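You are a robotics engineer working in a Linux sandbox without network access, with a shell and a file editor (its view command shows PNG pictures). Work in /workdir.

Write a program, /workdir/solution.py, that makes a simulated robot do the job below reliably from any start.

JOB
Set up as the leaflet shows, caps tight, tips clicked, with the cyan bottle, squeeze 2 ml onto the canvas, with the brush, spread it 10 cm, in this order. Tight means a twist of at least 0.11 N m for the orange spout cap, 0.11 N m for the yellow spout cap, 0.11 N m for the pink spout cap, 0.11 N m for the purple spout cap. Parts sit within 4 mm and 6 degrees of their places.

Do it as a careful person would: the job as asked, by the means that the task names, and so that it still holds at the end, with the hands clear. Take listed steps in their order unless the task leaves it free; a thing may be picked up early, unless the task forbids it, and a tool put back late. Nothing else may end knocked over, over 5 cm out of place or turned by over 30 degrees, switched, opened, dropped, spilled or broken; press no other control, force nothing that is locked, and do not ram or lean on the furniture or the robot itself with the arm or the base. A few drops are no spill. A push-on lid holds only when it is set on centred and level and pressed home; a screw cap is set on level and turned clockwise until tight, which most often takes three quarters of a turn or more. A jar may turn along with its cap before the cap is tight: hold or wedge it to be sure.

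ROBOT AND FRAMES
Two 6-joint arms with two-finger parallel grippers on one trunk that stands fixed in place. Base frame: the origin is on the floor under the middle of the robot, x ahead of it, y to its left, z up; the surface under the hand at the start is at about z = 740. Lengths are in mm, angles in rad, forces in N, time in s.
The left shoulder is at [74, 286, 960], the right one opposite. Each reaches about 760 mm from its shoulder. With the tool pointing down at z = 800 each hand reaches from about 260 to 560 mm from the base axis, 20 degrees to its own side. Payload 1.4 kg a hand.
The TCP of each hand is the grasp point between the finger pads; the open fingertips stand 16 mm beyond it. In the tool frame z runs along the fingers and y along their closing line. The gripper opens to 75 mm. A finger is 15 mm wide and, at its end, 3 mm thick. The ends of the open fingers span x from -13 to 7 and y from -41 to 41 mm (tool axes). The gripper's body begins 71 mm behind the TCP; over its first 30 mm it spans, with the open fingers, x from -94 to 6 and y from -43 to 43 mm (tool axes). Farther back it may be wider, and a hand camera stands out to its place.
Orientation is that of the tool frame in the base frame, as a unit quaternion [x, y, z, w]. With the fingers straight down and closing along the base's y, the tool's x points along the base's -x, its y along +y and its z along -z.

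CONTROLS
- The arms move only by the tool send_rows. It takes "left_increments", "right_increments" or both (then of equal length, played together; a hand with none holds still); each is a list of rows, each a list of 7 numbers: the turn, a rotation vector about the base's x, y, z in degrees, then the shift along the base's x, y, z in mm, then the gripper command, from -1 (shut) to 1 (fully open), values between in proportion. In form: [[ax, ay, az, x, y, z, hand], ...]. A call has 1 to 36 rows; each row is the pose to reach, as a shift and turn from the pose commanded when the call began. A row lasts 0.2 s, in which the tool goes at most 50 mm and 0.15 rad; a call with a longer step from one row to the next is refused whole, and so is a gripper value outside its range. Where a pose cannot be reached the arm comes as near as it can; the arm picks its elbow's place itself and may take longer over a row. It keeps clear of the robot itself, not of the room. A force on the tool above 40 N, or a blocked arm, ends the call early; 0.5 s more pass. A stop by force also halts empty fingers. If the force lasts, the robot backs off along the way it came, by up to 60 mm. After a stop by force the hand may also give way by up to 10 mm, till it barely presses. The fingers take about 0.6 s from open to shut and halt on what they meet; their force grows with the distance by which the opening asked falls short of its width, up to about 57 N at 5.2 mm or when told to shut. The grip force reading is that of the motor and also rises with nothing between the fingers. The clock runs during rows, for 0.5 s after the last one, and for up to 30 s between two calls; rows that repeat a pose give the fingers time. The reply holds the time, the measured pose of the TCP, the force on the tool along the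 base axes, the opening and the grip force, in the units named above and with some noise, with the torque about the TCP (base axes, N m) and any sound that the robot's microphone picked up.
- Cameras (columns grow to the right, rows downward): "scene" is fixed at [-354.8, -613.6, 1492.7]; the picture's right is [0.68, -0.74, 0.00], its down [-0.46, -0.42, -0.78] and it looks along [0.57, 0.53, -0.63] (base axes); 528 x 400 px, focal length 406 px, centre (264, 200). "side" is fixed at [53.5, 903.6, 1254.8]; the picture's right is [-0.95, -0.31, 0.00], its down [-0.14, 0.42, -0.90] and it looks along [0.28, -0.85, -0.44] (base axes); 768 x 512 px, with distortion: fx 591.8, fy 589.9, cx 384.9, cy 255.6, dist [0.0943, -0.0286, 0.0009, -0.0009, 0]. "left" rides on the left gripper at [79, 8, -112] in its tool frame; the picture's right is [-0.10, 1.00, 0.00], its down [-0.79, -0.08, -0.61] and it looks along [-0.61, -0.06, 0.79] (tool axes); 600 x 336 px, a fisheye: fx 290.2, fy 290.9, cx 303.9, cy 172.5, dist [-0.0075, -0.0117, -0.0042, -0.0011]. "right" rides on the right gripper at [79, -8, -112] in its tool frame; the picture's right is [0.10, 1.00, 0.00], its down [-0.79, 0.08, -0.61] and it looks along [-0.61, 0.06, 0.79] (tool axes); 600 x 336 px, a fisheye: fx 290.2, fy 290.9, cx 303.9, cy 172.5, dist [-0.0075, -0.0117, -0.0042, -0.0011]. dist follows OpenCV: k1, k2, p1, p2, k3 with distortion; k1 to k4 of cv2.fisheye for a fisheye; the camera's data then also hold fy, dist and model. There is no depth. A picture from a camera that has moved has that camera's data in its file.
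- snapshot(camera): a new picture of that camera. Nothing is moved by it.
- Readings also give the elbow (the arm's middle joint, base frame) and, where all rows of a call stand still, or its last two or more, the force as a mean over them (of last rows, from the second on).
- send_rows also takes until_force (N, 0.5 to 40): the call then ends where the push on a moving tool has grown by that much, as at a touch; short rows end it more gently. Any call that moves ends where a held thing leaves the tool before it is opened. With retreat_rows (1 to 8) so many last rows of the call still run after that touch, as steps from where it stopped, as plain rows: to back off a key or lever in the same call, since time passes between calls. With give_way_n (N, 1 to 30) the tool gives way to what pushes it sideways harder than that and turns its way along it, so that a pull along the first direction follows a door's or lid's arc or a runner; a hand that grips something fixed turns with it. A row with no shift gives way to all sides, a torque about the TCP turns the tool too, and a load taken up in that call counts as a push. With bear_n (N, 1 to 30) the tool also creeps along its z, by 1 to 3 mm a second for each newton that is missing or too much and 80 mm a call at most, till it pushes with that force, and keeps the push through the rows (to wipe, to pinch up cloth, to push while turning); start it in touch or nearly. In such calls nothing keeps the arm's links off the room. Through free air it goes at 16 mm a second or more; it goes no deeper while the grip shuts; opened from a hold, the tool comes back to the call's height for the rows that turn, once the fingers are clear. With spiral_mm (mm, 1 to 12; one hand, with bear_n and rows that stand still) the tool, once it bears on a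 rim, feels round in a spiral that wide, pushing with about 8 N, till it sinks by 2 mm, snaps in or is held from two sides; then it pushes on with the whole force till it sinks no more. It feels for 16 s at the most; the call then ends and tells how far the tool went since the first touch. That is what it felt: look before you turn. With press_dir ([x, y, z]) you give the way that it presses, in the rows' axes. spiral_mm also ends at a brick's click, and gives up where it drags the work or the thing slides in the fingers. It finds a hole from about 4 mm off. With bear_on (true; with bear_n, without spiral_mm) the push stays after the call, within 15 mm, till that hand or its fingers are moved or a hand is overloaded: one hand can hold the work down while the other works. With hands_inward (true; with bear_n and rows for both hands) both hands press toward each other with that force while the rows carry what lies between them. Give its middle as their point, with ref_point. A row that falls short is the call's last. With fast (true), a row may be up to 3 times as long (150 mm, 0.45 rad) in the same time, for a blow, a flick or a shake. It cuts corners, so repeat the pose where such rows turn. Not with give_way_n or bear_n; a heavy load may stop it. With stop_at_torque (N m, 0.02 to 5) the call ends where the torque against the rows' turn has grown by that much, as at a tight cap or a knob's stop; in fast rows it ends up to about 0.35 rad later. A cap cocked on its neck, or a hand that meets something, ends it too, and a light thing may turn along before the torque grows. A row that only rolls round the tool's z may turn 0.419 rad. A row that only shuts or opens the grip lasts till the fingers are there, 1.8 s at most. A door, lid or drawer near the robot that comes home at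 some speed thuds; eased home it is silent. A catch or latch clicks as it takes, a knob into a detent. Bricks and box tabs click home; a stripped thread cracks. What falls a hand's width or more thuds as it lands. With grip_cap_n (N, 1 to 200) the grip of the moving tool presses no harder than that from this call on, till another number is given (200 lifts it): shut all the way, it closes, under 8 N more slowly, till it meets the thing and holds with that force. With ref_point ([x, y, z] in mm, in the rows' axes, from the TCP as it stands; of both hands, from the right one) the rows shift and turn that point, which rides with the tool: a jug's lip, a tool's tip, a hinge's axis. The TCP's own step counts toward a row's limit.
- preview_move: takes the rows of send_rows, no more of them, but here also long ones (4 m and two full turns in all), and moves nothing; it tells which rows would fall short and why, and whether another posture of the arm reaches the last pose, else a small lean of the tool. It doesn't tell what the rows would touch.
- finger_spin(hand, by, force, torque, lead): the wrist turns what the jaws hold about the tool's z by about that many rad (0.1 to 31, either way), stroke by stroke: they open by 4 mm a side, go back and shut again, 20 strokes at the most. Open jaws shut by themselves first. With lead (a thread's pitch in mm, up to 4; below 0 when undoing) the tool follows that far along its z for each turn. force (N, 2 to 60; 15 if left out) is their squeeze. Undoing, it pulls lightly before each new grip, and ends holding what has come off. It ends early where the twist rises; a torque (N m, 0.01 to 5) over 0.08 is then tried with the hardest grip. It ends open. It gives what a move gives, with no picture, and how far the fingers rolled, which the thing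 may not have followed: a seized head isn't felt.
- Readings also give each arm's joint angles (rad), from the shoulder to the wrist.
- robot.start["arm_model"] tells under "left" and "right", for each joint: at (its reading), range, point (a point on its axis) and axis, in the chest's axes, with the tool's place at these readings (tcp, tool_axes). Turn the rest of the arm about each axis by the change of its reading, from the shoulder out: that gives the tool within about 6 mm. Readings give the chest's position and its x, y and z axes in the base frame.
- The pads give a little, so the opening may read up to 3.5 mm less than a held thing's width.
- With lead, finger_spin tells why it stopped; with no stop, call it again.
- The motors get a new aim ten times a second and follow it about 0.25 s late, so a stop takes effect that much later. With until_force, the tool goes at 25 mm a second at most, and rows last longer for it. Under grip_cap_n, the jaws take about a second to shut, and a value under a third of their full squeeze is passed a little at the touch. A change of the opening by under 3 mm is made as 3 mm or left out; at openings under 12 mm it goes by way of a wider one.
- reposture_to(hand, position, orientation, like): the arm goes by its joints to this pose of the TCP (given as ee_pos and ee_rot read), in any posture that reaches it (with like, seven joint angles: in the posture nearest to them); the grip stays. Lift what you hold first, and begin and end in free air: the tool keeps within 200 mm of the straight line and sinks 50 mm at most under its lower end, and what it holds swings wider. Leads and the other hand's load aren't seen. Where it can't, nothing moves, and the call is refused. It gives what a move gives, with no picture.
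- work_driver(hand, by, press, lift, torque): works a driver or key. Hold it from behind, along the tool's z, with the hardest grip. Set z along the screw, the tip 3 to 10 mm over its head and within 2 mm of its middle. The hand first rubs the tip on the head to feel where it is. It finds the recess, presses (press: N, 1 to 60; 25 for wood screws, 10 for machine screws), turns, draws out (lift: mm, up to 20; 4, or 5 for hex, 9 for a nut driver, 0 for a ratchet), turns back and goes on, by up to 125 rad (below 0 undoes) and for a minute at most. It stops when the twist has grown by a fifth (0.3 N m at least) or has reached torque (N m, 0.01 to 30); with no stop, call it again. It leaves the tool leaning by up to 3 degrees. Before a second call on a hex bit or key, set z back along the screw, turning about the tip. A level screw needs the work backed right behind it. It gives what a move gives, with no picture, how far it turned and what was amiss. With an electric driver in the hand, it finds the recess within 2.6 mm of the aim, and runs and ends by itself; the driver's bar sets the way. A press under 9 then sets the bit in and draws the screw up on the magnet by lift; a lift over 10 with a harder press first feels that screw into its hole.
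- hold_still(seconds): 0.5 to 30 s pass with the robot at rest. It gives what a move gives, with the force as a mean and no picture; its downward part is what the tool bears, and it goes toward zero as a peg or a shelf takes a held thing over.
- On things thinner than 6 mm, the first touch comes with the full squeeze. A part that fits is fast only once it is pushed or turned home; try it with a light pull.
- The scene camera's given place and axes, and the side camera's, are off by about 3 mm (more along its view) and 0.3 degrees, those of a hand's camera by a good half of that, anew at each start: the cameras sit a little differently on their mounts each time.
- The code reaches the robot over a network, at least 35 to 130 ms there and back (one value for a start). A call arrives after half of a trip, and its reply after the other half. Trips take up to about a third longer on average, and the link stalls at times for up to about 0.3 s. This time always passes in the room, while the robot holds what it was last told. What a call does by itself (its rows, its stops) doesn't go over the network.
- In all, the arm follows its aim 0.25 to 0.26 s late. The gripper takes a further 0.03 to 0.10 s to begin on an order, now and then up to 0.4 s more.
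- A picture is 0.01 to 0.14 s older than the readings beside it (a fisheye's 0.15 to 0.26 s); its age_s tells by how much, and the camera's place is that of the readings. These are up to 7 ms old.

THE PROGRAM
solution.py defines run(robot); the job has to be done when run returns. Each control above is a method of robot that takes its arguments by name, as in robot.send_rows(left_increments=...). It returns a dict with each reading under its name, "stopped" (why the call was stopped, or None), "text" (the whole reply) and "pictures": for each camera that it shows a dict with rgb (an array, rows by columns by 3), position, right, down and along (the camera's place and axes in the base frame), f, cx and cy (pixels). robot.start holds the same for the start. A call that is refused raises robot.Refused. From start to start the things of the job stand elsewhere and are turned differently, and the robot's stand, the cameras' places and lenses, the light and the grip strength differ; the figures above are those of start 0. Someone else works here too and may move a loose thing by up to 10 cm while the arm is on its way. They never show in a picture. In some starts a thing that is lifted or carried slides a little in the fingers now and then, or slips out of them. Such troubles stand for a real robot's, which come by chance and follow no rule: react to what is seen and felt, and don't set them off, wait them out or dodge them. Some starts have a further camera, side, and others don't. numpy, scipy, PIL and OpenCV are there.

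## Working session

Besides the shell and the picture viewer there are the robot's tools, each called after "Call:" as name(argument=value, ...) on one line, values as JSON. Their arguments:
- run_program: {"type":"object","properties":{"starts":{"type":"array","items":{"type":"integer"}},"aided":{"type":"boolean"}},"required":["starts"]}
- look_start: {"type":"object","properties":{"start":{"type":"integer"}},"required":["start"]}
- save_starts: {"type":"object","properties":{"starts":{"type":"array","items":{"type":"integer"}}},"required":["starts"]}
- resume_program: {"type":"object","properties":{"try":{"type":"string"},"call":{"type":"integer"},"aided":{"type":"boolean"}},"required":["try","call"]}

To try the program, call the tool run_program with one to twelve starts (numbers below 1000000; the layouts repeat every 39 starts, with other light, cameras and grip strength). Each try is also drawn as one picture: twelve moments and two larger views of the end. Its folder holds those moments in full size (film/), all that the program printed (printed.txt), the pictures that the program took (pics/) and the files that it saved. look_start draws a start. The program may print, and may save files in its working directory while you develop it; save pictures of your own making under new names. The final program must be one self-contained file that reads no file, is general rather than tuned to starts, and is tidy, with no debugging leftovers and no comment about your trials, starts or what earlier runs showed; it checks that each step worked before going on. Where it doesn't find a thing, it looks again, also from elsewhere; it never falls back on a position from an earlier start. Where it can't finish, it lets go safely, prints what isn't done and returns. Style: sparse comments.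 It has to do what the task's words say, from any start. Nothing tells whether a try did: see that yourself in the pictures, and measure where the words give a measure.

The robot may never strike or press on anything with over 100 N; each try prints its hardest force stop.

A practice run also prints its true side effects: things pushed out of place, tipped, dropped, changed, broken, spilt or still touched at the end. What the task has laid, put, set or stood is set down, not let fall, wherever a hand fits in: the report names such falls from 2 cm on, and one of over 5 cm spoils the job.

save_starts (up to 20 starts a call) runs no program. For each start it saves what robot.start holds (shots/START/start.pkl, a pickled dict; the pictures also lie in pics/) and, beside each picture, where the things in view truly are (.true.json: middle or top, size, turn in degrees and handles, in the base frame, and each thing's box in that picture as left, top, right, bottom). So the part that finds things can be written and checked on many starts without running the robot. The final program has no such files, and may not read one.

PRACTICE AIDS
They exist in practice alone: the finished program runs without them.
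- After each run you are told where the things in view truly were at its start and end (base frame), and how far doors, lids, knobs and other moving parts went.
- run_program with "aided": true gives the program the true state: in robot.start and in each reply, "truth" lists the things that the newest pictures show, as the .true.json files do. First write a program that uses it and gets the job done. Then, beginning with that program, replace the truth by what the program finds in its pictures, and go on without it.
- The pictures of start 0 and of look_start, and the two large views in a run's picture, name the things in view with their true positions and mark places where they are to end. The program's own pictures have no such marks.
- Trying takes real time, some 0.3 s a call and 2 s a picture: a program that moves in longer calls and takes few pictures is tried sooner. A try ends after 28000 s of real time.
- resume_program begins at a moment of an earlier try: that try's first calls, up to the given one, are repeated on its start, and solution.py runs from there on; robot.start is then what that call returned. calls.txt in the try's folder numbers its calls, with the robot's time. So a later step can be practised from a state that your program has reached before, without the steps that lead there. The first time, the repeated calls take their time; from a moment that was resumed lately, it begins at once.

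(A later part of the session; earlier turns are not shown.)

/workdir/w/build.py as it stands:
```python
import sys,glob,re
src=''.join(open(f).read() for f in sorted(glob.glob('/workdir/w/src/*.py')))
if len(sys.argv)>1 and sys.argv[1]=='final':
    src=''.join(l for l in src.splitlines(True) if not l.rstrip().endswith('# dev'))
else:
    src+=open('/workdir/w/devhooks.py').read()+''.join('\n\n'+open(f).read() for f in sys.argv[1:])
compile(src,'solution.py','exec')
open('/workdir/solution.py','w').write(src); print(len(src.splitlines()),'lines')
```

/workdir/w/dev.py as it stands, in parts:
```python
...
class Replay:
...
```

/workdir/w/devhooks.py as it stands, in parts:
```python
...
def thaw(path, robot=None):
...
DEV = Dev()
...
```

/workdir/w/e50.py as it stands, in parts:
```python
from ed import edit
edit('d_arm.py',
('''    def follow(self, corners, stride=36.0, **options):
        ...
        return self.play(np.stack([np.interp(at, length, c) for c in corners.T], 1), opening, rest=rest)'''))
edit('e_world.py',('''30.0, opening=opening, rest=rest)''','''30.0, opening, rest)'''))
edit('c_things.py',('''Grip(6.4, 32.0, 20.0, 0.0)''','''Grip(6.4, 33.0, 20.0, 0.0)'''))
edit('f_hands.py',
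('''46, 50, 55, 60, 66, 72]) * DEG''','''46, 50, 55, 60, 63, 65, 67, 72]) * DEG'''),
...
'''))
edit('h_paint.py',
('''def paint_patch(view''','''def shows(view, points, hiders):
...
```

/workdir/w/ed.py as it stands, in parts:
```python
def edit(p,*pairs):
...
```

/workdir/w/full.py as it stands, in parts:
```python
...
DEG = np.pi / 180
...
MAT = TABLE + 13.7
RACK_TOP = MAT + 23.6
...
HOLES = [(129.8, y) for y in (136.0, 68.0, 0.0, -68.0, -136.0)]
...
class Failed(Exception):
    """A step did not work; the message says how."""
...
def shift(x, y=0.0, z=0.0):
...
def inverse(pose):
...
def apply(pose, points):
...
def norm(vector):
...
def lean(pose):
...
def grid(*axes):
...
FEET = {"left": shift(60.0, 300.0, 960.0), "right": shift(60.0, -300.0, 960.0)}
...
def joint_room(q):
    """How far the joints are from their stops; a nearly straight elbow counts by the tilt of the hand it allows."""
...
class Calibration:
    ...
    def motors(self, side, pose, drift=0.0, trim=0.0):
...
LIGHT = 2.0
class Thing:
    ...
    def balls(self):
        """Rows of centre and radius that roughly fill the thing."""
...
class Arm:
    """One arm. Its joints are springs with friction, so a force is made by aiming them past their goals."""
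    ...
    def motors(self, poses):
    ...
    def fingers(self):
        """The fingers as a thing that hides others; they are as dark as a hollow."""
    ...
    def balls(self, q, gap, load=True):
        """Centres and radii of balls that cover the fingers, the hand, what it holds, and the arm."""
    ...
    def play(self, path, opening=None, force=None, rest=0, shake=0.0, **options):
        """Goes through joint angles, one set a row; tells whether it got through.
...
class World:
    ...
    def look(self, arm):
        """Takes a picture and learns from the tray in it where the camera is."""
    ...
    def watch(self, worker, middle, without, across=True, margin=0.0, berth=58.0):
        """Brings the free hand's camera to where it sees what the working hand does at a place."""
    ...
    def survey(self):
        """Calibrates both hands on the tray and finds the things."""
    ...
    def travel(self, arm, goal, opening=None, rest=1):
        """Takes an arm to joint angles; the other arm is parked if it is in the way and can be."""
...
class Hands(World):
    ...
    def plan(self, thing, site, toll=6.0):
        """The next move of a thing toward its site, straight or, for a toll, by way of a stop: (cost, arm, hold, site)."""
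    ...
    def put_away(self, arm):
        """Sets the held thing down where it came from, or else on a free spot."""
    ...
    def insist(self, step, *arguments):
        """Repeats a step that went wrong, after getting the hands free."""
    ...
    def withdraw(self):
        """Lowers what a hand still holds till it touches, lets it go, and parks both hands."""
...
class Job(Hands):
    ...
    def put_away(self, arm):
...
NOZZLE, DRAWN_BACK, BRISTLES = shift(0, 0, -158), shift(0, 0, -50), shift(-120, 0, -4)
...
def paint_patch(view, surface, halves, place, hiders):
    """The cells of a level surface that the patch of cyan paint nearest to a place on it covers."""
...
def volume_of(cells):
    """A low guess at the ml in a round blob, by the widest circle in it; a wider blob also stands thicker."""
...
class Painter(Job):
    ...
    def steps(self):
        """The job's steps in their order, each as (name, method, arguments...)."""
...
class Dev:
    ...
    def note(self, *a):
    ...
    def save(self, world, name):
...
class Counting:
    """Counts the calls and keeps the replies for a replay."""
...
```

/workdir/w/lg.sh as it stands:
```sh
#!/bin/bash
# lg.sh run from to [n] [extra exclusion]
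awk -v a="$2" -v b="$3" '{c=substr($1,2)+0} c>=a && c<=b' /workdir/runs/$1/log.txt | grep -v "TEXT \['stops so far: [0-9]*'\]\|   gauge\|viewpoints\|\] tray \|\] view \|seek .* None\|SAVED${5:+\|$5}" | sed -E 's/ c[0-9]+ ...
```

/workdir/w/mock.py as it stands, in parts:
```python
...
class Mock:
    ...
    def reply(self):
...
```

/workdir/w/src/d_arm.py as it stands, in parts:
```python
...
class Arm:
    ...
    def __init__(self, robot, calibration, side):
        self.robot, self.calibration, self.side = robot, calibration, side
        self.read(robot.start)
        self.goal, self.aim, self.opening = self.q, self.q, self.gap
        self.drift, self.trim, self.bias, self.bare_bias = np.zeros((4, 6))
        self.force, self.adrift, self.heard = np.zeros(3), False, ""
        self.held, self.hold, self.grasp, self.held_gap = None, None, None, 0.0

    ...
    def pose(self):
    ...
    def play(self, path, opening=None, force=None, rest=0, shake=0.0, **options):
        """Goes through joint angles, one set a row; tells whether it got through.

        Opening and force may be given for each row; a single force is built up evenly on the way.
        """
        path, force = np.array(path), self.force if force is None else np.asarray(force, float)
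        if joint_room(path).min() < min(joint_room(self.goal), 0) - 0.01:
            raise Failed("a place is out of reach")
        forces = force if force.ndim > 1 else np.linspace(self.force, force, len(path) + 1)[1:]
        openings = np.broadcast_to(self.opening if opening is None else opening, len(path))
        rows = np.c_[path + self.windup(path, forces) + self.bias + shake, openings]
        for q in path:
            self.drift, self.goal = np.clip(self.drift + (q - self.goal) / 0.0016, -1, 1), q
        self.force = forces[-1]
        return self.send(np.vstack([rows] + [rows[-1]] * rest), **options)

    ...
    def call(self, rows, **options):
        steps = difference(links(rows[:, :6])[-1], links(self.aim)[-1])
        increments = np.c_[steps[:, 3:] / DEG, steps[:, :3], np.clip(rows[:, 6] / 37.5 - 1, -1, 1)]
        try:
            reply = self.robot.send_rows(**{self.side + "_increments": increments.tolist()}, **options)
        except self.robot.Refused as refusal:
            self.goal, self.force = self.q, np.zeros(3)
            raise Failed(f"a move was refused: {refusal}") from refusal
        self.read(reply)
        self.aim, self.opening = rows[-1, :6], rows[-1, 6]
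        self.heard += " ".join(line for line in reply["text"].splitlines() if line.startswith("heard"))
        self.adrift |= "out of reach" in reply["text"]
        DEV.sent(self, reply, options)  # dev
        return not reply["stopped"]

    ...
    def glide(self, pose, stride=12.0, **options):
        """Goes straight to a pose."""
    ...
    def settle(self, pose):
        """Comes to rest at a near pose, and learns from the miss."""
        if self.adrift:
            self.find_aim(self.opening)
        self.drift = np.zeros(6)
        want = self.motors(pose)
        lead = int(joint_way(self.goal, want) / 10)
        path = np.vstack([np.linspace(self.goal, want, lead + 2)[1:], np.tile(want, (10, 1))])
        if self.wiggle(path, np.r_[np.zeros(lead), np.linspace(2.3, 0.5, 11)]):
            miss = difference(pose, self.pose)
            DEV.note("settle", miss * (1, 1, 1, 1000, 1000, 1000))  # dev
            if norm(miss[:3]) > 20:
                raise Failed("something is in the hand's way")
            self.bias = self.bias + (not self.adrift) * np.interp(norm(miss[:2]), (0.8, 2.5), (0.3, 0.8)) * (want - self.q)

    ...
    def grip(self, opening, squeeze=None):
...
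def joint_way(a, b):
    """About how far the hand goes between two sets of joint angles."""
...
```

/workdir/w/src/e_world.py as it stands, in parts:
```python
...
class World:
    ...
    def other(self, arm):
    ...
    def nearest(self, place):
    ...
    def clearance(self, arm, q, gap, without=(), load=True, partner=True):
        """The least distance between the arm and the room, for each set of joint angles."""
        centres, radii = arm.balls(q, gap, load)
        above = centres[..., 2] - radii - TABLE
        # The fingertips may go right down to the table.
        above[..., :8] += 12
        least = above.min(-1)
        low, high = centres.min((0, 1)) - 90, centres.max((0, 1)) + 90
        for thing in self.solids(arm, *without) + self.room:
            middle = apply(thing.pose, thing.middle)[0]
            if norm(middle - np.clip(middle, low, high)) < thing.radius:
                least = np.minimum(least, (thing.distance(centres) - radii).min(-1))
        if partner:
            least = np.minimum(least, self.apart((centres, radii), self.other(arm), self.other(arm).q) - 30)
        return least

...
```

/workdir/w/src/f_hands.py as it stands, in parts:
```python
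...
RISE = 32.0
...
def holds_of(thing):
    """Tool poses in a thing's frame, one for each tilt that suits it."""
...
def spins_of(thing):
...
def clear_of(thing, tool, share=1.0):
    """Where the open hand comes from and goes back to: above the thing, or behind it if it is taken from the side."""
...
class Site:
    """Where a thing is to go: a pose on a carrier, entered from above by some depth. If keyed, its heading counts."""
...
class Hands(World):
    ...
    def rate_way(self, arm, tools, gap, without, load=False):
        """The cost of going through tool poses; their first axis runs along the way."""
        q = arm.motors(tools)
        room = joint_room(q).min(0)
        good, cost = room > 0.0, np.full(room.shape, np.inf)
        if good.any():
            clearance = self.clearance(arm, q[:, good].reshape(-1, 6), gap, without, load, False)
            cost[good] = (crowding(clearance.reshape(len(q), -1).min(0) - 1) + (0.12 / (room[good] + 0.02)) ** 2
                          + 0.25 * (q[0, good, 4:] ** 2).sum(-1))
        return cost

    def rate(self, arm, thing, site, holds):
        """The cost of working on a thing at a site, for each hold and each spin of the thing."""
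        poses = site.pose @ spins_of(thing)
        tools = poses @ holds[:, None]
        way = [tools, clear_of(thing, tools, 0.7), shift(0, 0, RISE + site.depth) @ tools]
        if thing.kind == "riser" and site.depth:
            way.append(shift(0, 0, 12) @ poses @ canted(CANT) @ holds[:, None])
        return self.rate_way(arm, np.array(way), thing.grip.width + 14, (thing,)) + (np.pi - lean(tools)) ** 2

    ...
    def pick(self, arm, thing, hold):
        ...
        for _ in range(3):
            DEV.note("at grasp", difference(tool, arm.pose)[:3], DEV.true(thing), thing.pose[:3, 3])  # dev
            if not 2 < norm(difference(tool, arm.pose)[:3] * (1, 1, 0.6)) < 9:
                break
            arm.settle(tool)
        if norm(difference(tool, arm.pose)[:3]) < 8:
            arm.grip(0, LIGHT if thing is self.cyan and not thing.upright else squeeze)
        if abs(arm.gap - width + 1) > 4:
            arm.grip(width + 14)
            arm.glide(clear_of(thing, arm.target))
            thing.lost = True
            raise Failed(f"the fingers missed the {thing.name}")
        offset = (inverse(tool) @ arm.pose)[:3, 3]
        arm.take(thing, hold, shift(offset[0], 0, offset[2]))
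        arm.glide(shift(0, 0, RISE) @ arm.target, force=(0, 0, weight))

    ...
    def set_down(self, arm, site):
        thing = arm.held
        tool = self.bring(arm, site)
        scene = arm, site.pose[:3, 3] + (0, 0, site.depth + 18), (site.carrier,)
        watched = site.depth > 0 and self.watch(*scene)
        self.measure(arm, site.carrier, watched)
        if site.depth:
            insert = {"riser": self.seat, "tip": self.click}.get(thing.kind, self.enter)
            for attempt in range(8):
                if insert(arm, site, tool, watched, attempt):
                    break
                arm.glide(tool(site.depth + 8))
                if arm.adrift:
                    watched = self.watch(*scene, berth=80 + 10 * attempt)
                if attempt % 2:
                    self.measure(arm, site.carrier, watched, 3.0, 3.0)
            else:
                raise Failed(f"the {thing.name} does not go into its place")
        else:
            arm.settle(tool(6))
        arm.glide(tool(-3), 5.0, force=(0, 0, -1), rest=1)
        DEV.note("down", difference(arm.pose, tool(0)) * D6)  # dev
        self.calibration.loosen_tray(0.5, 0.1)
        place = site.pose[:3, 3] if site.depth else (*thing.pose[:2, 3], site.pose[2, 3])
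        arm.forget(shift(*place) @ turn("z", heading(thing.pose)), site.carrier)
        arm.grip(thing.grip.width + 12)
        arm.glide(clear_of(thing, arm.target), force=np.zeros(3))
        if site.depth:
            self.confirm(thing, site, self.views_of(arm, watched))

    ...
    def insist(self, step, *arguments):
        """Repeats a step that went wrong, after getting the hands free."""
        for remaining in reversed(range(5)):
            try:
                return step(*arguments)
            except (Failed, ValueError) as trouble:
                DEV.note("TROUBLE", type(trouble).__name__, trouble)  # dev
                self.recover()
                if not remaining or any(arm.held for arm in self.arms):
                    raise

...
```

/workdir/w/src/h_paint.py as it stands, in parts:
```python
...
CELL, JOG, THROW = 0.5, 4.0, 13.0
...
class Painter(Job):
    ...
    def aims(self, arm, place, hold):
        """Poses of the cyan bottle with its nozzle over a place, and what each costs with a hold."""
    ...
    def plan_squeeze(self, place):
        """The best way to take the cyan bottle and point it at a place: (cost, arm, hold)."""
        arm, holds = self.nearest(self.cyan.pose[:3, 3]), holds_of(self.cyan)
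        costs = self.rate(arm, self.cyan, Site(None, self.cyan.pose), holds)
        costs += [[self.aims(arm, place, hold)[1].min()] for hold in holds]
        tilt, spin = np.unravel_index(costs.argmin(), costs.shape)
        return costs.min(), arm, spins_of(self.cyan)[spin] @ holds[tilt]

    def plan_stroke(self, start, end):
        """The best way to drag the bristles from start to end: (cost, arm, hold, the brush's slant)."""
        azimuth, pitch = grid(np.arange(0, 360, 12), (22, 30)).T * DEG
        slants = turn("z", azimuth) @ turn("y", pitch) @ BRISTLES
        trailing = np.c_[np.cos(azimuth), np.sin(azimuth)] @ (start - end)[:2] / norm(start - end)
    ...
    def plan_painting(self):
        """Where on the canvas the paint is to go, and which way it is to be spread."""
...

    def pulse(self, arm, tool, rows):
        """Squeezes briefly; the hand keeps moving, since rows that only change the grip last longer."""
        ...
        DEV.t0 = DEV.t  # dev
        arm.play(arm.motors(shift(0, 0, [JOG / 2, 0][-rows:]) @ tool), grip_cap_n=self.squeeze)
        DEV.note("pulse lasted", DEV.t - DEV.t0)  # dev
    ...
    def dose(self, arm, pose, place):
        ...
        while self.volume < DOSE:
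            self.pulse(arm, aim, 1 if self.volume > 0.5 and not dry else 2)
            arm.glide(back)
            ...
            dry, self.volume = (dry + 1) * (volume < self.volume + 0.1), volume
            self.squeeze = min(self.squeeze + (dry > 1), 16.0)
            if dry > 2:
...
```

```bash
cd /workdir/w; cat ed.py; python - <<'E'
from ed import edit
edit('d_arm.py',
 ('''        self.force, self.adrift, self.heard = np.zeros(3), False, ""
''','''        self.force, self.adrift, self.heard, self.shunned = np.zeros(3), False, "", []
'''),
 ('''            raise Failed("a place is out of reach")
''','''            self.shunned.append(path[joint_room(path).argmin()])
            raise Failed("a place is out of reach")
'''),
 ('''        self.adrift |= "out of reach" in reply["text"]
''','''        if "out of reach" in reply["text"]:
            self.adrift = True
            self.shunned.append(self.goal)
'''),
 ('''                raise Failed("something is in the hand's way")
''','''                self.shunned.append(self.goal)
                raise Failed("something is in the hand's way")
'''))
edit('e_world.py',
 ('''        least = above.min(-1)
''','''        # The hand must also keep off its own shoulder.
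        offsets = centres[..., :-10, :] - FEET[arm.side][:3, 3]
        offsets[..., 2] = np.maximum(offsets[..., 2] - 30, 0)
        least = np.minimum(above.min(-1), (norm(offsets) - radii[:-10] - 72).min(-1))
'''))
edit('f_hands.py',
 ('''                          + 0.25 * (q[0, good, 4:] ** 2).sum(-1))
''','''                          + 0.25 * (q[0, good, 4:] ** 2).sum(-1))
            for posture in arm.shunned:
                cost[good] += 5 * np.exp(-(joint_way(q[:, good], posture).min(0) / 120) ** 2)
'''),
 ('''        way = [tools, clear_of(thing, tools, 0.7), shift(0, 0, RISE + site.depth) @ tools]
''','''        way = [tools, clear_of(thing, tools, 0.7), shift(0, 0, RISE + site.depth) @ tools]
        if thing is self.cyan:
            way.append(clear_of(thing, tools))
'''),
 ('''            arm.grip(width + 14)
            arm.glide(clear_of(thing, arm.target))
''','''            arm.shunned.append(arm.goal)
            arm.grip(width + 14)
            arm.glide(clear_of(thing, arm.target))
'''),
 ('''                raise Failed(f"the {thing.name} does not go into its place")
''','''                arm.shunned.append(arm.goal)
                raise Failed(f"the {thing.name} does not go into its place")
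'''),
 ('''        """Repeats a step that went wrong, after getting the hands free."""
''','''        """Repeats a step that went wrong, after getting the hands free, and shuns the postures in which it did."""
        for arm in self.arms:
            arm.shunned.clear()
'''))
edit('h_paint.py',
 ('''        arm, holds = self.nearest(self.cyan.pose[:3, 3]), holds_of(self.cyan)
''','''    def plan_stroke(''','''        holds, best, nearer = holds_of(self.cyan), (np.inf, None, None), self.nearest(self.cyan.pose[:3, 3])
        for arm in nearer, self.other(nearer):
            costs = self.rate(arm, self.cyan, Site(None, self.cyan.pose), holds) + 3 * (arm is not nearer)
            if costs.min() < best[0]:
                costs += [[self.aims(arm, place, hold)[1].min()] for hold in holds]
                tilt, spin = np.unravel_index(costs.argmin(), costs.shape)
                if costs.min() < best[0]:
                    best = costs.min(), arm, spins_of(self.cyan)[spin] @ holds[tilt]
        return best

'''),
 ('''    def pulse(self, arm, tool, rows):''','''    def pulse(self, arm, tool):'''),
 ('''[JOG / 2, 0][-rows:]''','''[JOG / 2, 0]'''),
 ('''self.pulse(arm, aim, 1 if self.volume > 0.5 and not dry else 2)''','''self.pulse(arm, aim)'''),
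 ('''self.squeeze + (dry > 1), 16.0''','''self.squeeze + (dry > 0), 16.0'''))
E
echo "Arm.shunned = []" >> devhooks.py
sed -n '/def plan_squeeze/,/def plan_stroke/p' src/h_paint.py
cat > t101.py <<'E'
from dev import *
os.makedirs('/tmp/rp',exist_ok=True); os.chdir('/tmp/rp')
DEV.note=lambda *a: (a[0] in ('plan','set aside','sweep','painting')) and print('  ',*a)
for s in 72,66,67,74:
    w=thaw(f'/workdir/runs/037_start{s}/state_checking_the_canvas.pkl',Replay(f'037_start{s}'))
    t=time.time(); spot,way=w.plan_painting(); c,a,h=w.plan_squeeze(apply(w.canvas.pose,spot)[0]); print(s,c,a.side,180-lean(h)/DEG,time.time()-t)
E
python t101.py; grep -n "TROUBLE\|GAVE\|STEP" /workdir/runs/037_start74/log.txt | head -40
```

```text
def edit(p,*pairs):
    p='/workdir/w/src/'+p if '/' not in p else p
    s=open(p).read()
    for pair in pairs:
        if len(pair)==2:
            a,b=pair; assert a in s,(p,a); s=s.replace(a,b)
        else:
            a,e,b=pair; i=s.index(a); j=s.index(e,i) if e else len(s); s=s[:i]+b+s[j:]
    open(p,'w').write(s)
    def plan_squeeze(self, place):
        """The best way to take the cyan bottle and point it at a place: (cost, arm, hold)."""
        holds, best, nearer = holds_of(self.cyan), (np.inf, None, None), self.nearest(self.cyan.pose[:3, 3])
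        for arm in nearer, self.other(nearer):
            costs = self.rate(arm, self.cyan, Site(None, self.cyan.pose), holds) + 3 * (arm is not nearer)
            if costs.min() < best[0]:
                costs += [[self.aims(arm, place, hold)[1].min()] for hold in holds]
                tilt, spin = np.unravel_index(costs.argmin(), costs.shape)
                if costs.min() < best[0]:
                    best = costs.min(), arm, spins_of(self.cyan)[spin] @ holds[tilt]
        return best

    def plan_stroke(self, start, end):
   painting 1 7.56457217352709 2.5763688943655376 right 8.000000000000028 119.99999999999999 21.999999999999996 14.0
   painting -1 7.935837567747501 1.107606508394145 left 31.0 -72.00000000000001 21.999999999999996 8.999999999999972
72 7.935837567747501 left 72.0 1.3560431003570557
   painting 1 3.401261447100444 1.3825628421427685 right 37.0 72.0 21.999999999999996 15.0
   painting -1 2.4425754043380765 1.4004124435097407 left 16.0 -108.00000000000001 21.999999999999996 6.0
66 2.4425754043380765 right 54.999999999999986 1.6512861251831055
   painting 1 5.0025940519506955 2.533335663698159 left 16.0 72.0 21.999999999999996 37.99999999999997
   painting -1 3.6043273947647148 1.1771703046648794 left 31.0 -59.99999999999999 21.999999999999996 8.999999999999972
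67 3.6043273947647148 right 59.999999999999986 1.5448386669158936
   painting 1 2.211110922587341 1.0767750578290185 right 24.0 72.0 21.999999999999996 1.9999999999999432
   painting -1 1.9144835206280988 2.3238836022379448 right 8.000000000000028 -59.99999999999999 21.999999999999996 30.0
74 2.211110922587341 right 50.0 1.4474189281463623
98:[30 t84 c40] STEP riser 1
148:[49 t130 c43] STEP riser 2
199:[68 t168 c45] STEP riser 3
251:[89 t219 c48] STEP riser 4
302:[108 t257 c50] STEP canvas
437:[160 t354 c58] STEP orange bottle
484:[179 t392 c60] STEP yellow bottle
529:[198 t427 c63] STEP pink bottle
574:[217 t464 c65] STEP purple bottle
585:[221 t474 c65] TROUBLE Failed something is in the hand's way
603:[230 t489 c66] TROUBLE Failed the fingers missed the purple bottle
642:[244 t517 c69] TROUBLE Failed something is in the hand's way
655:[250 t528 c70] TROUBLE Failed something is in the hand's way
668:[256 t538 c70] TROUBLE Failed something is in the hand's way
671:[258 t544 c70] GAVE UP purple bottle something is in the hand's way
673:[258 t544 c70] STEP orange cap
769:[307 t692 c75] STEP yellow cap
875:[359 t848 c80] STEP pink cap
965:[406 t992 c85] STEP purple cap
1054:[446 t1131 c90] STEP orange tip
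1111:[467 t1175 c93] STEP yellow tip
1184:[492 t1225 c98] STEP pink tip
1255:[518 t1273 c102] STEP purple tip
1342:[546 t1319 c106] STEP drip cup
1392:[567 t1365 c109] STEP checking the canvas
1402:[569 t1371 c110] STEP squeezing the paint
1475:[606 t1446 c114] STEP cyan bottle back
1482:[608 t1450 c115] STEP finding the paint
1494:[610 t1454 c115] STEP spreading the paint
1552:[636 t1527 c118] STEP brush back
```

```bash
cd /workdir/w; cat > t102.py <<'E'
from dev import *
os.makedirs('/tmp/rp',exist_ok=True); os.chdir('/tmp/rp')
DEV.note=lambda *a: (a[0] in ('plan','set aside','sweep','painting')) and print('  ',*a)
w=thaw(f'/workdir/runs/037_start74/state_pink_bottle.pkl',Replay(f'037_start74'))
for a in w.arms: a.shunned=[]
t=w.bottles[3]; print(t.pose[:3,3]); site=Site(w.tray, shift(*HOLES[3], MAT), RACK_TOP - MAT)
c,a,h,e=w.plan(t,site); q=a.motors(np.array([t.pose@h,shift(0,0,32)@t.pose@h])); print(q); ce,r=a.balls(q,30); print(ce[:,40], np.hypot(*(ce[:,40,:2]-FEET[a.side][:2,3]).T)-16)
for i in range(4):
    a.shunned.append(q[0]); c,a,h,e=w.plan(t,site); q=a.motors(np.array([t.pose@h,shift(0,0,32)@t.pose@h])); print(q[0])
E
python t102.py; ./lg.sh 037_start74 217 232 30 | cut -c1-200
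```

```text
[ 248.31 -342.93  739.95]
   plan purple bottle 1.325036620927583 right direct 31.0
[[-0.4  -0.46  2.71  0.49  0.36 -0.65]
 [-0.4  -0.52  2.6   0.66  0.36 -0.65]]
[[ 128.54 -393.49  911.93]
 [ 128.53 -393.48  943.93]] [99.92 99.91]
   plan purple bottle 1.383805069874669 right direct 31.0
[-0.02 -0.43  2.69  0.52 -0.4   0.8 ]
   plan purple bottle 1.6600985040321257 right direct 31.0
[-0.48 -0.25  2.56  0.71  0.53 -1.29]
   plan purple bottle 1.7480800287025604 right direct 31.0
[ 0.04 -0.21  2.53  0.76 -0.54  1.45]
   plan purple bottle 2.5835661011905824 right direct 37.0
[-0.57 -0.05  2.43  0.94  0.63 -1.82]
[217 t464] PLACED pink bottle 0.92 148.00 [-0.46 -0.36 0.86] 0.08 
[217 t464] STEP purple bottle
[217 t464] plan purple bottle 1.27 right direct 31.00
[218 t470] sent r miss [-11.3 -0.8 -8.6] gap 35.90 gf 0.10 
[218 t470] TEXT ["right hand out of reach, approached as far as the arm can: row 21 (row 21: the arm would meet the robot's body; short by 7.0 mm and 0.01 rad)"]
[219 t470] refit purple bottle 0.88 106.00 [ 0.61 -0.09 0. -0.01 0. -0. ] [0.68 0.49]
[220 t473] sent r miss [ 0.5 -0.2 1.2] gap 35.90 gf 0.00 
[221 t474] sent r miss [ -7.2 -2.4 -20.1] gap 35.90 gf 0.10 
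[221 t474] TEXT ["right hand out of reach, approached as far as the arm can: row 4 (row 4: the arm would meet the robot's body; short by 7.0 mm and 0.0 rad)"]
[221 t474] settle [ -7.25 -2.35 -20.05 1.4 2.67 -13.23]
[221 t474] TROUBLE Failed something is in the hand's way
[222 t477] sent l miss [ 0.6 0.4 -1.3] gap 9.40 gf 0.20 
[223 t480] sent r miss [0.4 1.7 0.9] gap 35.90 gf 0.00 
[223 t480] plan purple bottle 1.27 right direct 31.00
[224 t481] sent r miss [-6.9 -0.7 6.8] gap 35.90 gf 0.00 
[224 t481] TEXT ["right hand out of reach, approached as far as the arm can: row 1 (row 1: the arm would meet the robot's body; short by 5.0 mm and 0.0 rad)"]
[225 t481] refit purple bottle 0.91 116.00 [ 0.05 -0.04 0.04 -0.02 0. 0. ] [0.71 0.47]
[226 t484] sent r miss [1. 0.9 0.5] gap 35.90 gf 0.00 
[227 t485] sent r miss [ -6.4 0.4 -16.3] gap 35.90 gf 0.10 
[227 t485] TEXT ["right hand out of reach, approached as far as the arm can: row 2 (row 2: the arm would meet the robot's body; short by 5.0 mm and 0.0 rad)"]
[227 t485] settle [ -6.39 0.39 -16.31 -0.47 2.43 -7.24]
[228 t487] sent r miss [ -5. 0.5 -14.5] gap 35.90 gf 0.20 
[228 t487] at grasp [ -5.05 0.49 -14.49] [ 248.96 -343.06 739.99]
[229 t488] sent r miss [ -5.2 0.5 -14.5] gap 35.90 gf 0.00 
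[230 t489] sent r miss [-4.5 -0. 17.1] gap 35.90 gf 0.00 
[230 t489] TEXT ["right hand out of reach, approached as far as the arm can: row 2 (row 2: the arm would meet the robot's body; short by 8.0 mm and 0.0 rad)"]
[230 t489] TROUBLE Failed the fingers missed the purple bottle
[231 t492] sent l miss [-0. -0.2 -1.8] gap 9.40 gf 0.10 
[232 t493] sent r miss [-3.7 -0.4 16.9] gap 47.90 gf 0.10 
```

```bash
cd /workdir/w; cat > y10.py <<'E'
def last(arm):
    return arm.gap, arm.gf
_read = Arm.read
def read(self, reply):
    _read(self, reply); self.gf = reply[self.side + "_grip_force"]
Arm.read = read


def dose_test(w, arm):
    cyan = w.cyan
    low = shift(0, 0, -RISE + 2.5) @ arm.target
    arm.glide(low, rest=1)
    arm.grip(0, LIGHT)
    arm.play(arm.motors(shift(0, 0, [1, 0]) @ low), grip_cap_n=12)
    DEV.note("STATIC cap12", *last(arm))
    arm.play(arm.motors(shift(0, 0, [1, 0]) @ low), grip_cap_n=LIGHT)
    DEV.note("STATIC light", *last(arm))
    g, good = arm.gap, []
    for c in g + np.arange(-1.8, 0.9, 0.2):
        t0 = DEV.t
        arm.play(arm.motors(shift(0, 0, [0.5, 1, 1.5, 1, 0.5, 0]) @ low), np.array([0, 0, c, c, c, c]), grip_cap_n=12)
        a = last(arm); t1 = DEV.t
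        if 4 < arm.gf < 7.5: good.append(c)
        arm.play(arm.motors(shift(0, 0, [1, 1.5, 1, 0]) @ low), 0, grip_cap_n=LIGHT)
        DEV.note("STATIC asked", c, c - g, *a, "time", t1 - t0, "then", *last(arm))
        if a[1] < 2.5: break
    arm.glide(shift(0, 0, RISE) @ low)
    if not good:
        w.put_away(arm); raise StopIteration
    c = np.mean(good)
    spots = grid((-28, 22), (-90, -30, 30, 90), [17.6])
    for i, n in enumerate((1, 2, 3, 1, 2, 0)):
        place = apply(w.canvas.pose, spots[i])[0]
        poses, costs = w.aims(arm, place, inverse(cyan.local))
        if costs.min() > 20: continue
        pose = poses[costs.argmin()]; aim, back = pose @ inverse(cyan.local), pose @ DRAWN_BACK @ inverse(cyan.local)
        try:
            w.travel(arm, arm.motors(aim))
            w.watch(arm, place, (w.canvas,), False, 22.0)
            aside = w.aside(arm, back, place)
            for _ in range(4):
                arm.glide(shift(0, 0, JOG) @ aim); t0 = DEV.t
                arm.play(arm.motors(shift(0, 0, np.r_[np.linspace(JOG, 0, n + 1)[1:], JOG / 2, JOG]) @ aim), np.r_[np.zeros(n), c, c], grip_cap_n=12)
                a = last(arm); t1 = DEV.t
                arm.play(arm.motors(shift(0, 0, [JOG / 2, 0, JOG / 2, JOG]) @ aim), 0, grip_cap_n=LIGHT)
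                b = last(arm)
                arm.glide(back); arm.glide(aside, 24.0)
                cells = paint_patch(w.look(w.other(arm)), w.canvas.pose @ shift(*spots[i][:2], 17.6), (28, 29), np.zeros(3), [cyan, arm.fingers()])
                DEV.note("DOSETEST rows", n, "volume", volume_of(cells), *a, t1 - t0, *b)
        except Failed as e:
            DEV.note("TROUBLE", e)
    w.put_away(arm)
    raise StopIteration


DEV.dose_test = dose_test


def run(robot):
    w = Painter(Counting(robot)); w.survey(); DEV.save(w, "survey")
    for name, *step in w.steps():
        if not name.startswith(("riser", "canvas", "squeezing")): continue
        DEV.note("STEP", name)
        try:
            w.insist(*step)
        except StopIteration:
            pass
    w.withdraw(); DEV.save(w, "end")
E
python build.py y10.py
```

```text
2617 lines
```

Call:
run_program(starts=[66,76])

```text
start 66: the program ran to its end; ended at 798 s after 394 calls; force stops 0; side effects: spilled 10 ml or g; something was spilt; picture: runs/038_start66/film.png
truly, at the start (base frame, mm): stool riser middle [242.0, 339.0, 770.0], turned -110.0 degrees; stool riser middle [332.0, 322.0, 770.0], turned 160.0 degrees; stool riser middle [317.0, 472.0, 770.0], turned -5.0 degrees; stool riser middle [231.0, 251.0, 770.0], turned 59.0 degrees; canvas middle [460.0, 435.0, 799.0], turned -90.0 degrees; short orange bottle middle [522.0, -158.0, 795.0], turned 114.0 degrees; short yellow bottle middle [299.0, -178.0, 795.0], turned -172.0 degrees; short pink bottle middle [412.0, -134.0, 795.0], turned 34.0 degrees; short purple bottle middle [292.0, -282.0, 795.0], turned -169.0 degrees; small drip cup middle [412.0, -371.0, 770.0], turned -30.0 degrees; orange spout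 cap middle [237.0, -103.0, 760.0], turned 12.0 degrees; orange spout tip middle [348.0, -144.0, 749.0], turned 78.0 degrees; yellow spout cap middle [611.0, -261.0, 760.0], turned -22.0 degrees; yellow spout tip middle [343.0, -397.0, 749.0], turned 64.0 degrees; pink spout cap middle [235.0, -204.0, 760.0], turned -108.0 degrees; pink spout tip middle [209.0, -345.0, 749.0], turned -157.0 degrees
truly, at the end (base frame, mm): stool riser middle [337.0, -5.0, 784.0], turned -90.0 degrees; stool riser middle [419.0, -4.0, 784.0], turned 180.0 degrees; stool riser middle [419.0, 206.0, 784.0], turned 0.0 degrees; stool riser middle [335.0, 206.0, 784.0], turned 90.0 degrees; canvas middle [379.0, 103.0, 823.0], turned -89.0 degrees; short orange bottle middle [522.0, -158.0, 795.0], turned 114.0 degrees; short yellow bottle middle [299.0, -178.0, 795.0], turned -172.0 degrees; short pink bottle middle [412.0, -134.0, 795.0], turned 34.0 degrees; short purple bottle middle [292.0, -282.0, 795.0], turned -169.0 degrees; small drip cup middle [412.0, -371.0, 770.0], turned -30.0 degrees; orange spout cap middle [237.0, -103.0, 760.0], turned 12.0 degrees; orange spout tip middle [348.0, -144.0, 749.0], turned 78.0 degrees; yellow spout cap middle [611.0, -261.0, 760.0], turned -22.0 degrees; yellow spout tip middle [343.0, -397.0, 749.0], turned 64.0 degrees; pink spout cap middle [235.0, -204.0, 760.0], turned -108.0 degrees; pink spout tip middle [209.0, -345.0, 749.0], turned -157.0 degrees

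start 76: the program crashed; ended at 376 s after 167 calls; force stops 0; side effects: none; picture: runs/038_start76/film.png
truly, at the start (base frame, mm): stool riser middle [485.0, 347.0, 770.0], turned -130.0 degrees; stool riser middle [370.0, 285.0, 770.0], turned 171.0 degrees; stool riser middle [392.0, 463.0, 770.0], turned -175.0 degrees; stool riser middle [498.0, 467.0, 770.0], turned -105.0 degrees; canvas middle [610.0, 435.0, 799.0], turned -90.0 degrees; short orange bottle middle [394.0, -329.0, 795.0], turned 86.0 degrees; short yellow bottle middle [670.0, -333.0, 795.0], turned -177.0 degrees; short pink bottle middle [465.0, -140.0, 795.0], turned 157.0 degrees; short purple bottle middle [550.0, -167.0, 795.0], turned 72.0 degrees; small drip cup middle [623.0, -248.0, 770.0], turned 124.0 degrees; orange spout cap middle [380.0, -162.0, 760.0], turned 120.0 degrees; orange spout tip middle [365.0, -58.0, 749.0], turned -44.0 degrees; yellow spout cap middle [452.0, -429.0, 760.0], turned 144.0 degrees; yellow spout tip middle [386.0, -393.0, 749.0], turned -138.0 degrees; pink spout cap middle [394.0, -258.0, 760.0], turned -41.0 degrees; pink spout tip middle [584.0, -307.0, 749.0], turned -100.0 degrees
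truly, at the end (base frame, mm): stool riser middle [487.0, 206.0, 784.0], turned -180.0 degrees; stool riser middle [571.0, 204.0, 784.0], turned 180.0 degrees; stool riser middle [571.0, -4.0, 784.0], turned 180.0 degrees; stool riser middle [486.0, -5.0, 784.0], turned -90.0 degrees; canvas middle [530.0, 100.0, 823.0], turned -90.0 degrees; short orange bottle middle [394.0, -329.0, 795.0], turned 86.0 degrees; short yellow bottle middle [670.0, -333.0, 795.0], turned -177.0 degrees; short pink bottle middle [465.0, -140.0, 795.0], turned 157.0 degrees; short purple bottle middle [550.0, -167.0, 795.0], turned 72.0 degrees; small drip cup middle [623.0, -248.0, 770.0], turned 124.0 degrees; orange spout cap middle [380.0, -162.0, 760.0], turned 120.0 degrees; orange spout tip middle [365.0, -58.0, 749.0], turned -44.0 degrees; yellow spout cap middle [452.0, -429.0, 760.0], turned 144.0 degrees; yellow spout tip middle [386.0, -393.0, 749.0], turned -138.0 degrees; pink spout cap middle [394.0, -258.0, 760.0], turned -41.0 degrees; pink spout tip middle [584.0, -307.0, 749.0], turned -100.0 degrees
Traceback (most recent call last):
  File "solution.py", line 2614, in run
    w.insist(*step)
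    ~~~~~~~~^^^^^^^
  File "solution.py", line 1914, in insist
    return step(*arguments)
  File "solution.py", line 2342, in squeeze_paint
    DEV.dose_test(self, arm)  # dev
    ~~~~~~~~~~~~~^^^^^^^^^^^
  File "solution.py", line 2601, in dose_test
    w.put_away(arm)
    ~~~~~~~~~~^^^^^
  File "solution.py", line 2088, in put_away
    super().put_away(arm)
    ~~~~~~~~~~~~~~~~^^^^^
  File "solution.py", line 1870, in put_away
    spots = [Site(None, shift(*place)) for place in self.spots(thing, 3) if thing.fold > 1]
                                                                            ^^^^^^^^^^
AttributeError: 'NoneType' object has no attribute 'fold'
```

```bash
cd /workdir/runs; grep -h "STATIC\|DOSETEST\|TROUBLE" 038_start66/log.txt | cut -c1-140; echo; tail -22 038_start76/log.txt | cut -c1-220
```

```text
[202 t440 c91] STATIC cap12 44.50 10.70
[203 t441 c91] STATIC light 44.90 5.50
[205 t444 c91] STATIC asked 43.10 -1.80 44.50 10.40 time 1.80 then 44.90 5.50
[207 t448 c91] STATIC asked 43.30 -1.60 44.50 10.70 time 1.80 then 44.90 5.40
[209 t451 c91] STATIC asked 43.50 -1.40 44.50 10.10 time 1.80 then 44.90 5.90
[211 t454 c91] STATIC asked 43.70 -1.20 44.50 10.80 time 1.80 then 44.90 5.70
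[213 t457 c91] STATIC asked 43.90 -1.00 44.50 10.00 time 1.80 then 44.90 5.70
[215 t461 c91] STATIC asked 44.10 -0.80 44.90 5.90 time 1.80 then 44.90 5.80
[217 t464 c91] STATIC asked 44.30 -0.60 44.50 52.00 time 1.80 then 44.90 5.80
[219 t467 c91] STATIC asked 44.50 -0.40 44.50 52.30 time 1.80 then 44.90 6.20
[221 t471 c91] STATIC asked 44.70 -0.20 45.90 0.70 time 1.80 then 44.90 5.90
[231 t496 c92] DOSETEST rows 1 volume 0.12 44.90 5.40 1.20 44.90 6.10
[237 t503 c92] DOSETEST rows 1 volume 0.47 44.90 5.00 1.20 44.90 5.20
[243 t512 c93] DOSETEST rows 1 volume 0.62 44.90 5.30 1.20 44.90 5.00
[249 t519 c93] DOSETEST rows 1 volume 0.93 44.50 5.60 1.30 44.90 5.40
[258 t538 c93] DOSETEST rows 2 volume 0.38 44.50 5.10 1.30 44.50 5.50
[264 t546 c94] DOSETEST rows 2 volume 0.86 44.50 5.30 1.40 44.50 5.80
[270 t554 c94] DOSETEST rows 2 volume 1.80 44.50 5.90 1.90 44.50 5.80
[276 t562 c94] DOSETEST rows 2 volume 2.37 44.50 5.80 1.40 44.50 4.90
[285 t588 c96] DOSETEST rows 3 volume 0.54 44.50 5.90 1.60 44.50 5.80
[291 t596 c96] DOSETEST rows 3 volume 1.45 44.50 6.20 1.60 44.50 5.30
[297 t604 c96] DOSETEST rows 3 volume 2.41 44.50 5.50 1.60 44.50 6.00
[303 t612 c96] DOSETEST rows 3 volume 3.13 44.50 5.00 1.60 44.50 6.20
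[313 t647 c99] DOSETEST rows 1 volume 0.06 44.50 5.40 1.20 44.50 5.00
[319 t654 c99] DOSETEST rows 1 volume 0.38 44.50 5.30 1.20 44.50 5.20
[325 t662 c99] DOSETEST rows 1 volume 0.52 44.50 5.90 1.30 44.50 5.10
[331 t670 c99] DOSETEST rows 1 volume 0.77 44.50 5.50 1.20 44.50 5.00
[340 t699 c101] DOSETEST rows 2 volume 0.31 44.50 5.60 1.40 44.50 5.90
[346 t707 c101] DOSETEST rows 2 volume 0.68 44.50 5.70 1.40 44.50 5.60
[352 t715 c102] DOSETEST rows 2 volume 1.19 44.50 5.10 1.40 44.50 5.80
[358 t723 c102] DOSETEST rows 2 volume 1.75 44.50 5.90 1.40 44.50 5.90
[367 t747 c104] DOSETEST rows 0 volume 0.00 44.90 5.30 1.00 44.50 5.10
[373 t755 c104] DOSETEST rows 0 volume 0.00 44.90 5.90 1.10 44.50 5.20
[379 t763 c104] DOSETEST rows 0 volume 0.00 44.90 5.70 1.00 44.50 5.70
[385 t770 c104] DOSETEST rows 0 volume 0.00 44.50 5.80 1.00 44.50 5.70

[153 t339 c63]   sent r lag [  1.  -6.  -4. -24.  -1.  -1.] miss [1.  0.6 1.1] gap 42.80 gf 56.10 F [0.3, 0.1, -0.4] T [-0.05, 0.07, 0.02] {'grip_cap_n': 12} 
[154 t340 c63]   sent r lag [  1.  -6.  -4. -24.  -1.  -1.] miss [0.9 0.6 1.2] gap 43.40 gf 6.20 F [-1.6, -0.2, -0.8] T [0.01, -0.02, 0.02] {'grip_cap_n': 2.0} 
[154 t340 c63] STATIC asked 42.80 -0.60 42.80 56.10 time 1.80 then 43.40 6.20
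[155 t342 c63]   sent r lag [ -1.  -5.  -4. -25.   3.  -1.] miss [1.1 0.3 1. ] gap 42.80 gf 56.80 F [-0.8, -0.9, -1.6] T [0.0, -0.09, 0.01] {'grip_cap_n': 12} 
[156 t344 c63]   sent r lag [  1.  -5.  -5. -24.  -1.  -0.] miss [1.1 0.8 1. ] gap 43.40 gf 5.90 F [-0.2, 0.1, 0.7] T [-0.04, 0.05, 0.03] {'grip_cap_n': 2.0} 
[156 t344 c63] STATIC asked 43.00 -0.40 42.80 56.80 time 1.80 then 43.40 5.90
[157 t345 c63]   sent r lag [  3.  -3.  -4. -13.  -2.  -2.] miss [-1.6  0.5 -2.3] gap 43.40 gf 0.20 F [0.1, 1.4, 2.0] T [-0.03, 0.12, -0.05] {'grip_cap_n': 12} 
[158 t347 c63]   sent r lag [ -2.  -3.  -3. -11.   1.  -2.] miss [-1.9 -0.8 -2.9] gap 43.40 gf 6.30 F [-0.6, -0.3, 0.8] T [0.02, 0.03, 0.0] {'grip_cap_n': 2.0} 
[158 t347 c63] STATIC asked 43.20 -0.20 43.40 0.20 time 1.70 then 43.40 6.30
[159 t348 c63]   sent r lag [ -0. -14. -10. -25.  -1.  -2.] miss [4.1 0.9 6.1] gap 43.20 gf 6.50 F [0.1, -0.3, -2.8] T [0.05, -0.02, -0.02]  
[160 t353 c63]   sent l lag [ 3. -5. -7.  6. -4. -7.] miss [-207.1  170.1   57.8] gap 36.40 gf 0.00 F [-0.6, -0.4, -1.0] T [0.0, -0.02, 0.05]  
[161 t357 c63]   sent l lag [ 6. -5. -1.  2. -4. -4.] miss [-1.1  0.4  0.3] gap 36.40 gf 0.10 F [-4.3, -1.2, -4.2] T [-0.02, -0.16, 0.04]  
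[162 t362 c64]   sent r lag [  2.  -4.  -9. -16.  10.   6.] miss [-48.7 154.1 -24.1] gap 43.20 gf 6.30 F [-0.8, -0.6, -3.9] T [-0.06, -0.18, -0.01]  
[163 t367 c64]   sent r lag [  1.   2.  -1. -11.  33.   5.] miss [-1.7  0.1 -1.4] gap 42.80 gf 3.10 F [-0.2, 0.6, -1.1] T [-0.04, -0.01, -0.04]  
[163 t367 c64]    viewpoints left False 400 71 [10.9  10.91 10.97] [-0.08 -0.97 -0.21] 247.83
[164 t372 c64]   sent l lag [ -3.  18. -23.   8.  -4.  -3.] miss [ 0.8 -1.7 -3.7] gap 10.40 gf 0.00 F [2.1, 0.5, 0.9] T [-0.01, 0.04, 0.02]  
[164 t372 c64] aside [0. 0. 0.] 1.20 50.30 [50.3]
[165 t373 c64]   sent r lag [  0.  -5.  -2. -12.  33.   7.] miss [-0.8  0.3  2.2] gap 42.80 gf 3.40 F [-1.7, 0.4, -1.2] T [-0.02, -0.1, -0.01]  
[166 t374 c64]   sent r lag [ 1. -7.  1.  0.  4.  3.] miss [-0.7 -0.2 -2.7] gap 43.70 gf 0.00 F [-1.9, -0.6, -0.4] T [0.02, -0.06, -0.03] {'grip_cap_n': 12} 
[166 t374 c64]   TEXT ['heard: thud, thud']
[167 t376 c64]   sent r lag [ 0. -6.  8. -8.  2.  1.] miss [-1.  -0.9 -5.4] gap 25.20 gf 0.10 F [5.4, 1.2, -1.7] T [0.0, 0.05, 0.02] {'grip_cap_n': 2.0} 
[167 t376 c64] TROUBLE the cyan bottle slipped from the fingers
```

View /workdir/runs/038_start66/film.png

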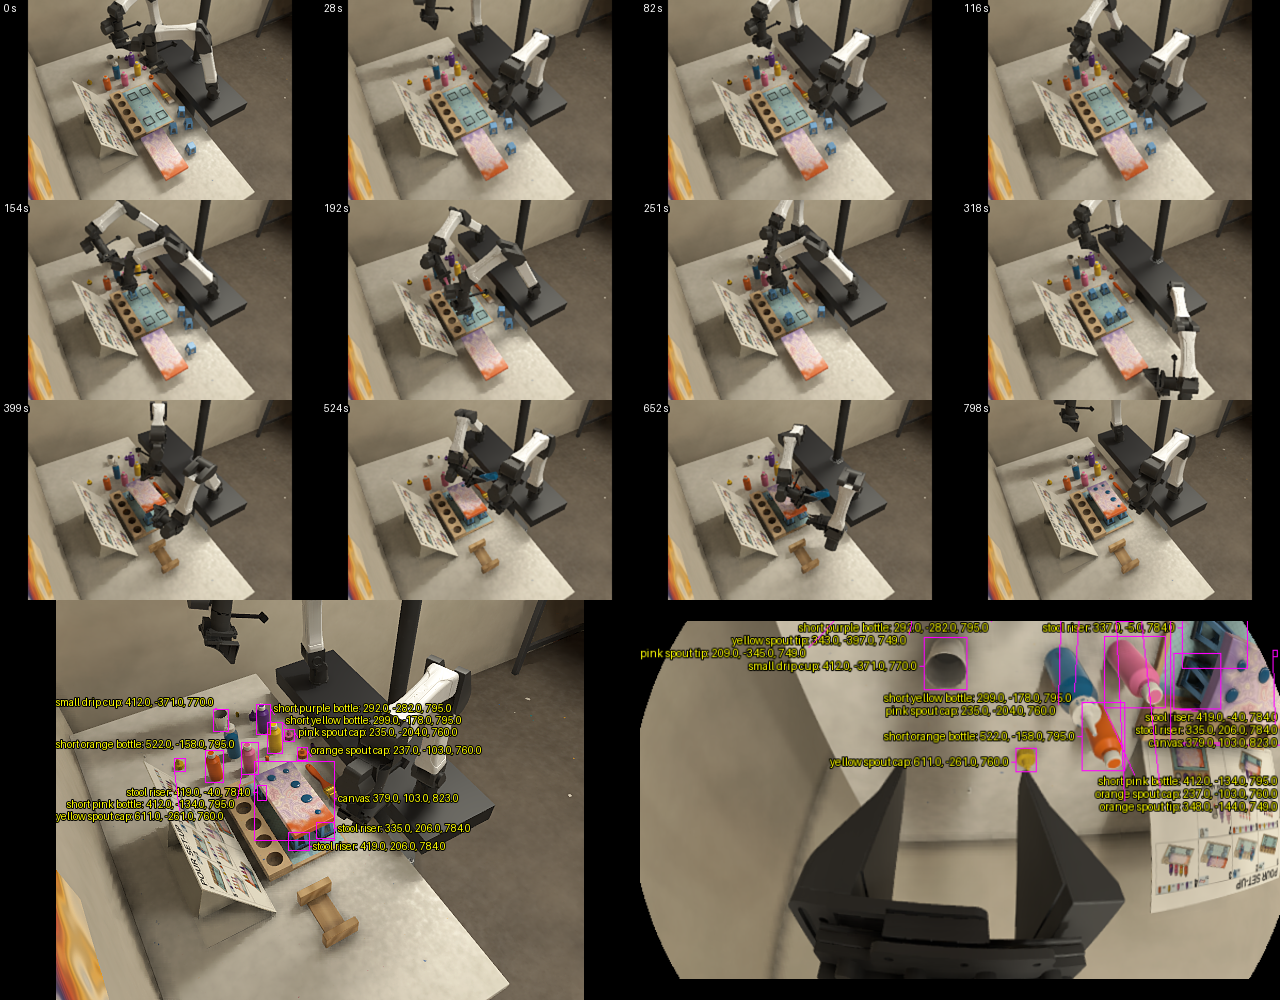

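```bash
cd /workdir/runs; ls 038_start66 038_start66/film; ls 038_start66/v | tail -50 | tr '\n' ' '; grep -h "blob diam" 038_start66/log.txt | cut -c1-80 | tr '\n' ' '
```

```text
038_start66:
calls.txt
film
film.png
log.txt
pics
printed.txt
replies.pkl
solution.py
state_end.pkl
state_survey.pkl
v

038_start66/film:
00_0s.png
01_28s.png
02_82s.png
03_116s.png
04_154s.png
05_192s.png
06_251s.png
07_318s.png
08_399s.png
09_524s.png
10_652s.png
11_798s.png
075.jpg 076.jpg 077.jpg 078.jpg 079.jpg 080.jpg 081.jpg 082.jpg 083.jpg 084.jpg 085.jpg 086.jpg 087.jpg 088.jpg 089.jpg 090.jpg 091.jpg 092.jpg 093.jpg 094.jpg 095.jpg 096.jpg 097.jpg 098.jpg 099.jpg 100.jpg 101.jpg 102.jpg 103.jpg 108.jpg p084.png p085.png p086.png p087.png p088.png p089.png p090.png p091.png p092.png p093.png p094.png p095.png p096.png p097.png p098.png p099.png p100.png p101.png p102.png p103.png [231 t496 c92] blob diameter 7.81 10.45 [237 t503 c92] blob diameter 14.32 16.54 [243 t512 c93] blob diameter 16.12 18.97 [249 t519 c93] blob diameter 19.24 22.45 [258 t538 c93] blob diameter 13.00 14.40 [264 t546 c94] blob diameter 18.60 19.92 [270 t554 c94] blob diameter 25.63 26.96 [276 t562 c94] blob diameter 28.84 29.93 [285 t588 c96] blob diameter 15.23 19.04 [291 t596 c96] blob diameter 23.32 28.85 [297 t604 c96] blob diameter 29.07 34.25 [303 t612 c96] blob diameter 32.57 38.08 [313 t647 c99] blob diameter 6.00 7.48 [319 t654 c99] blob diameter 13.00 13.76 [325 t662 c99] blob diameter 14.87 16.26 [331 t670 c99] blob diameter 17.72 18.84 [340 t699 c101] blob diameter 12.00 14.48 [346 t707 c101] blob diameter 16.76 19.92 [352 t715 c102] blob diameter 21.38 23.97 [358 t723 c102] blob diameter 25.30 27.02 
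```

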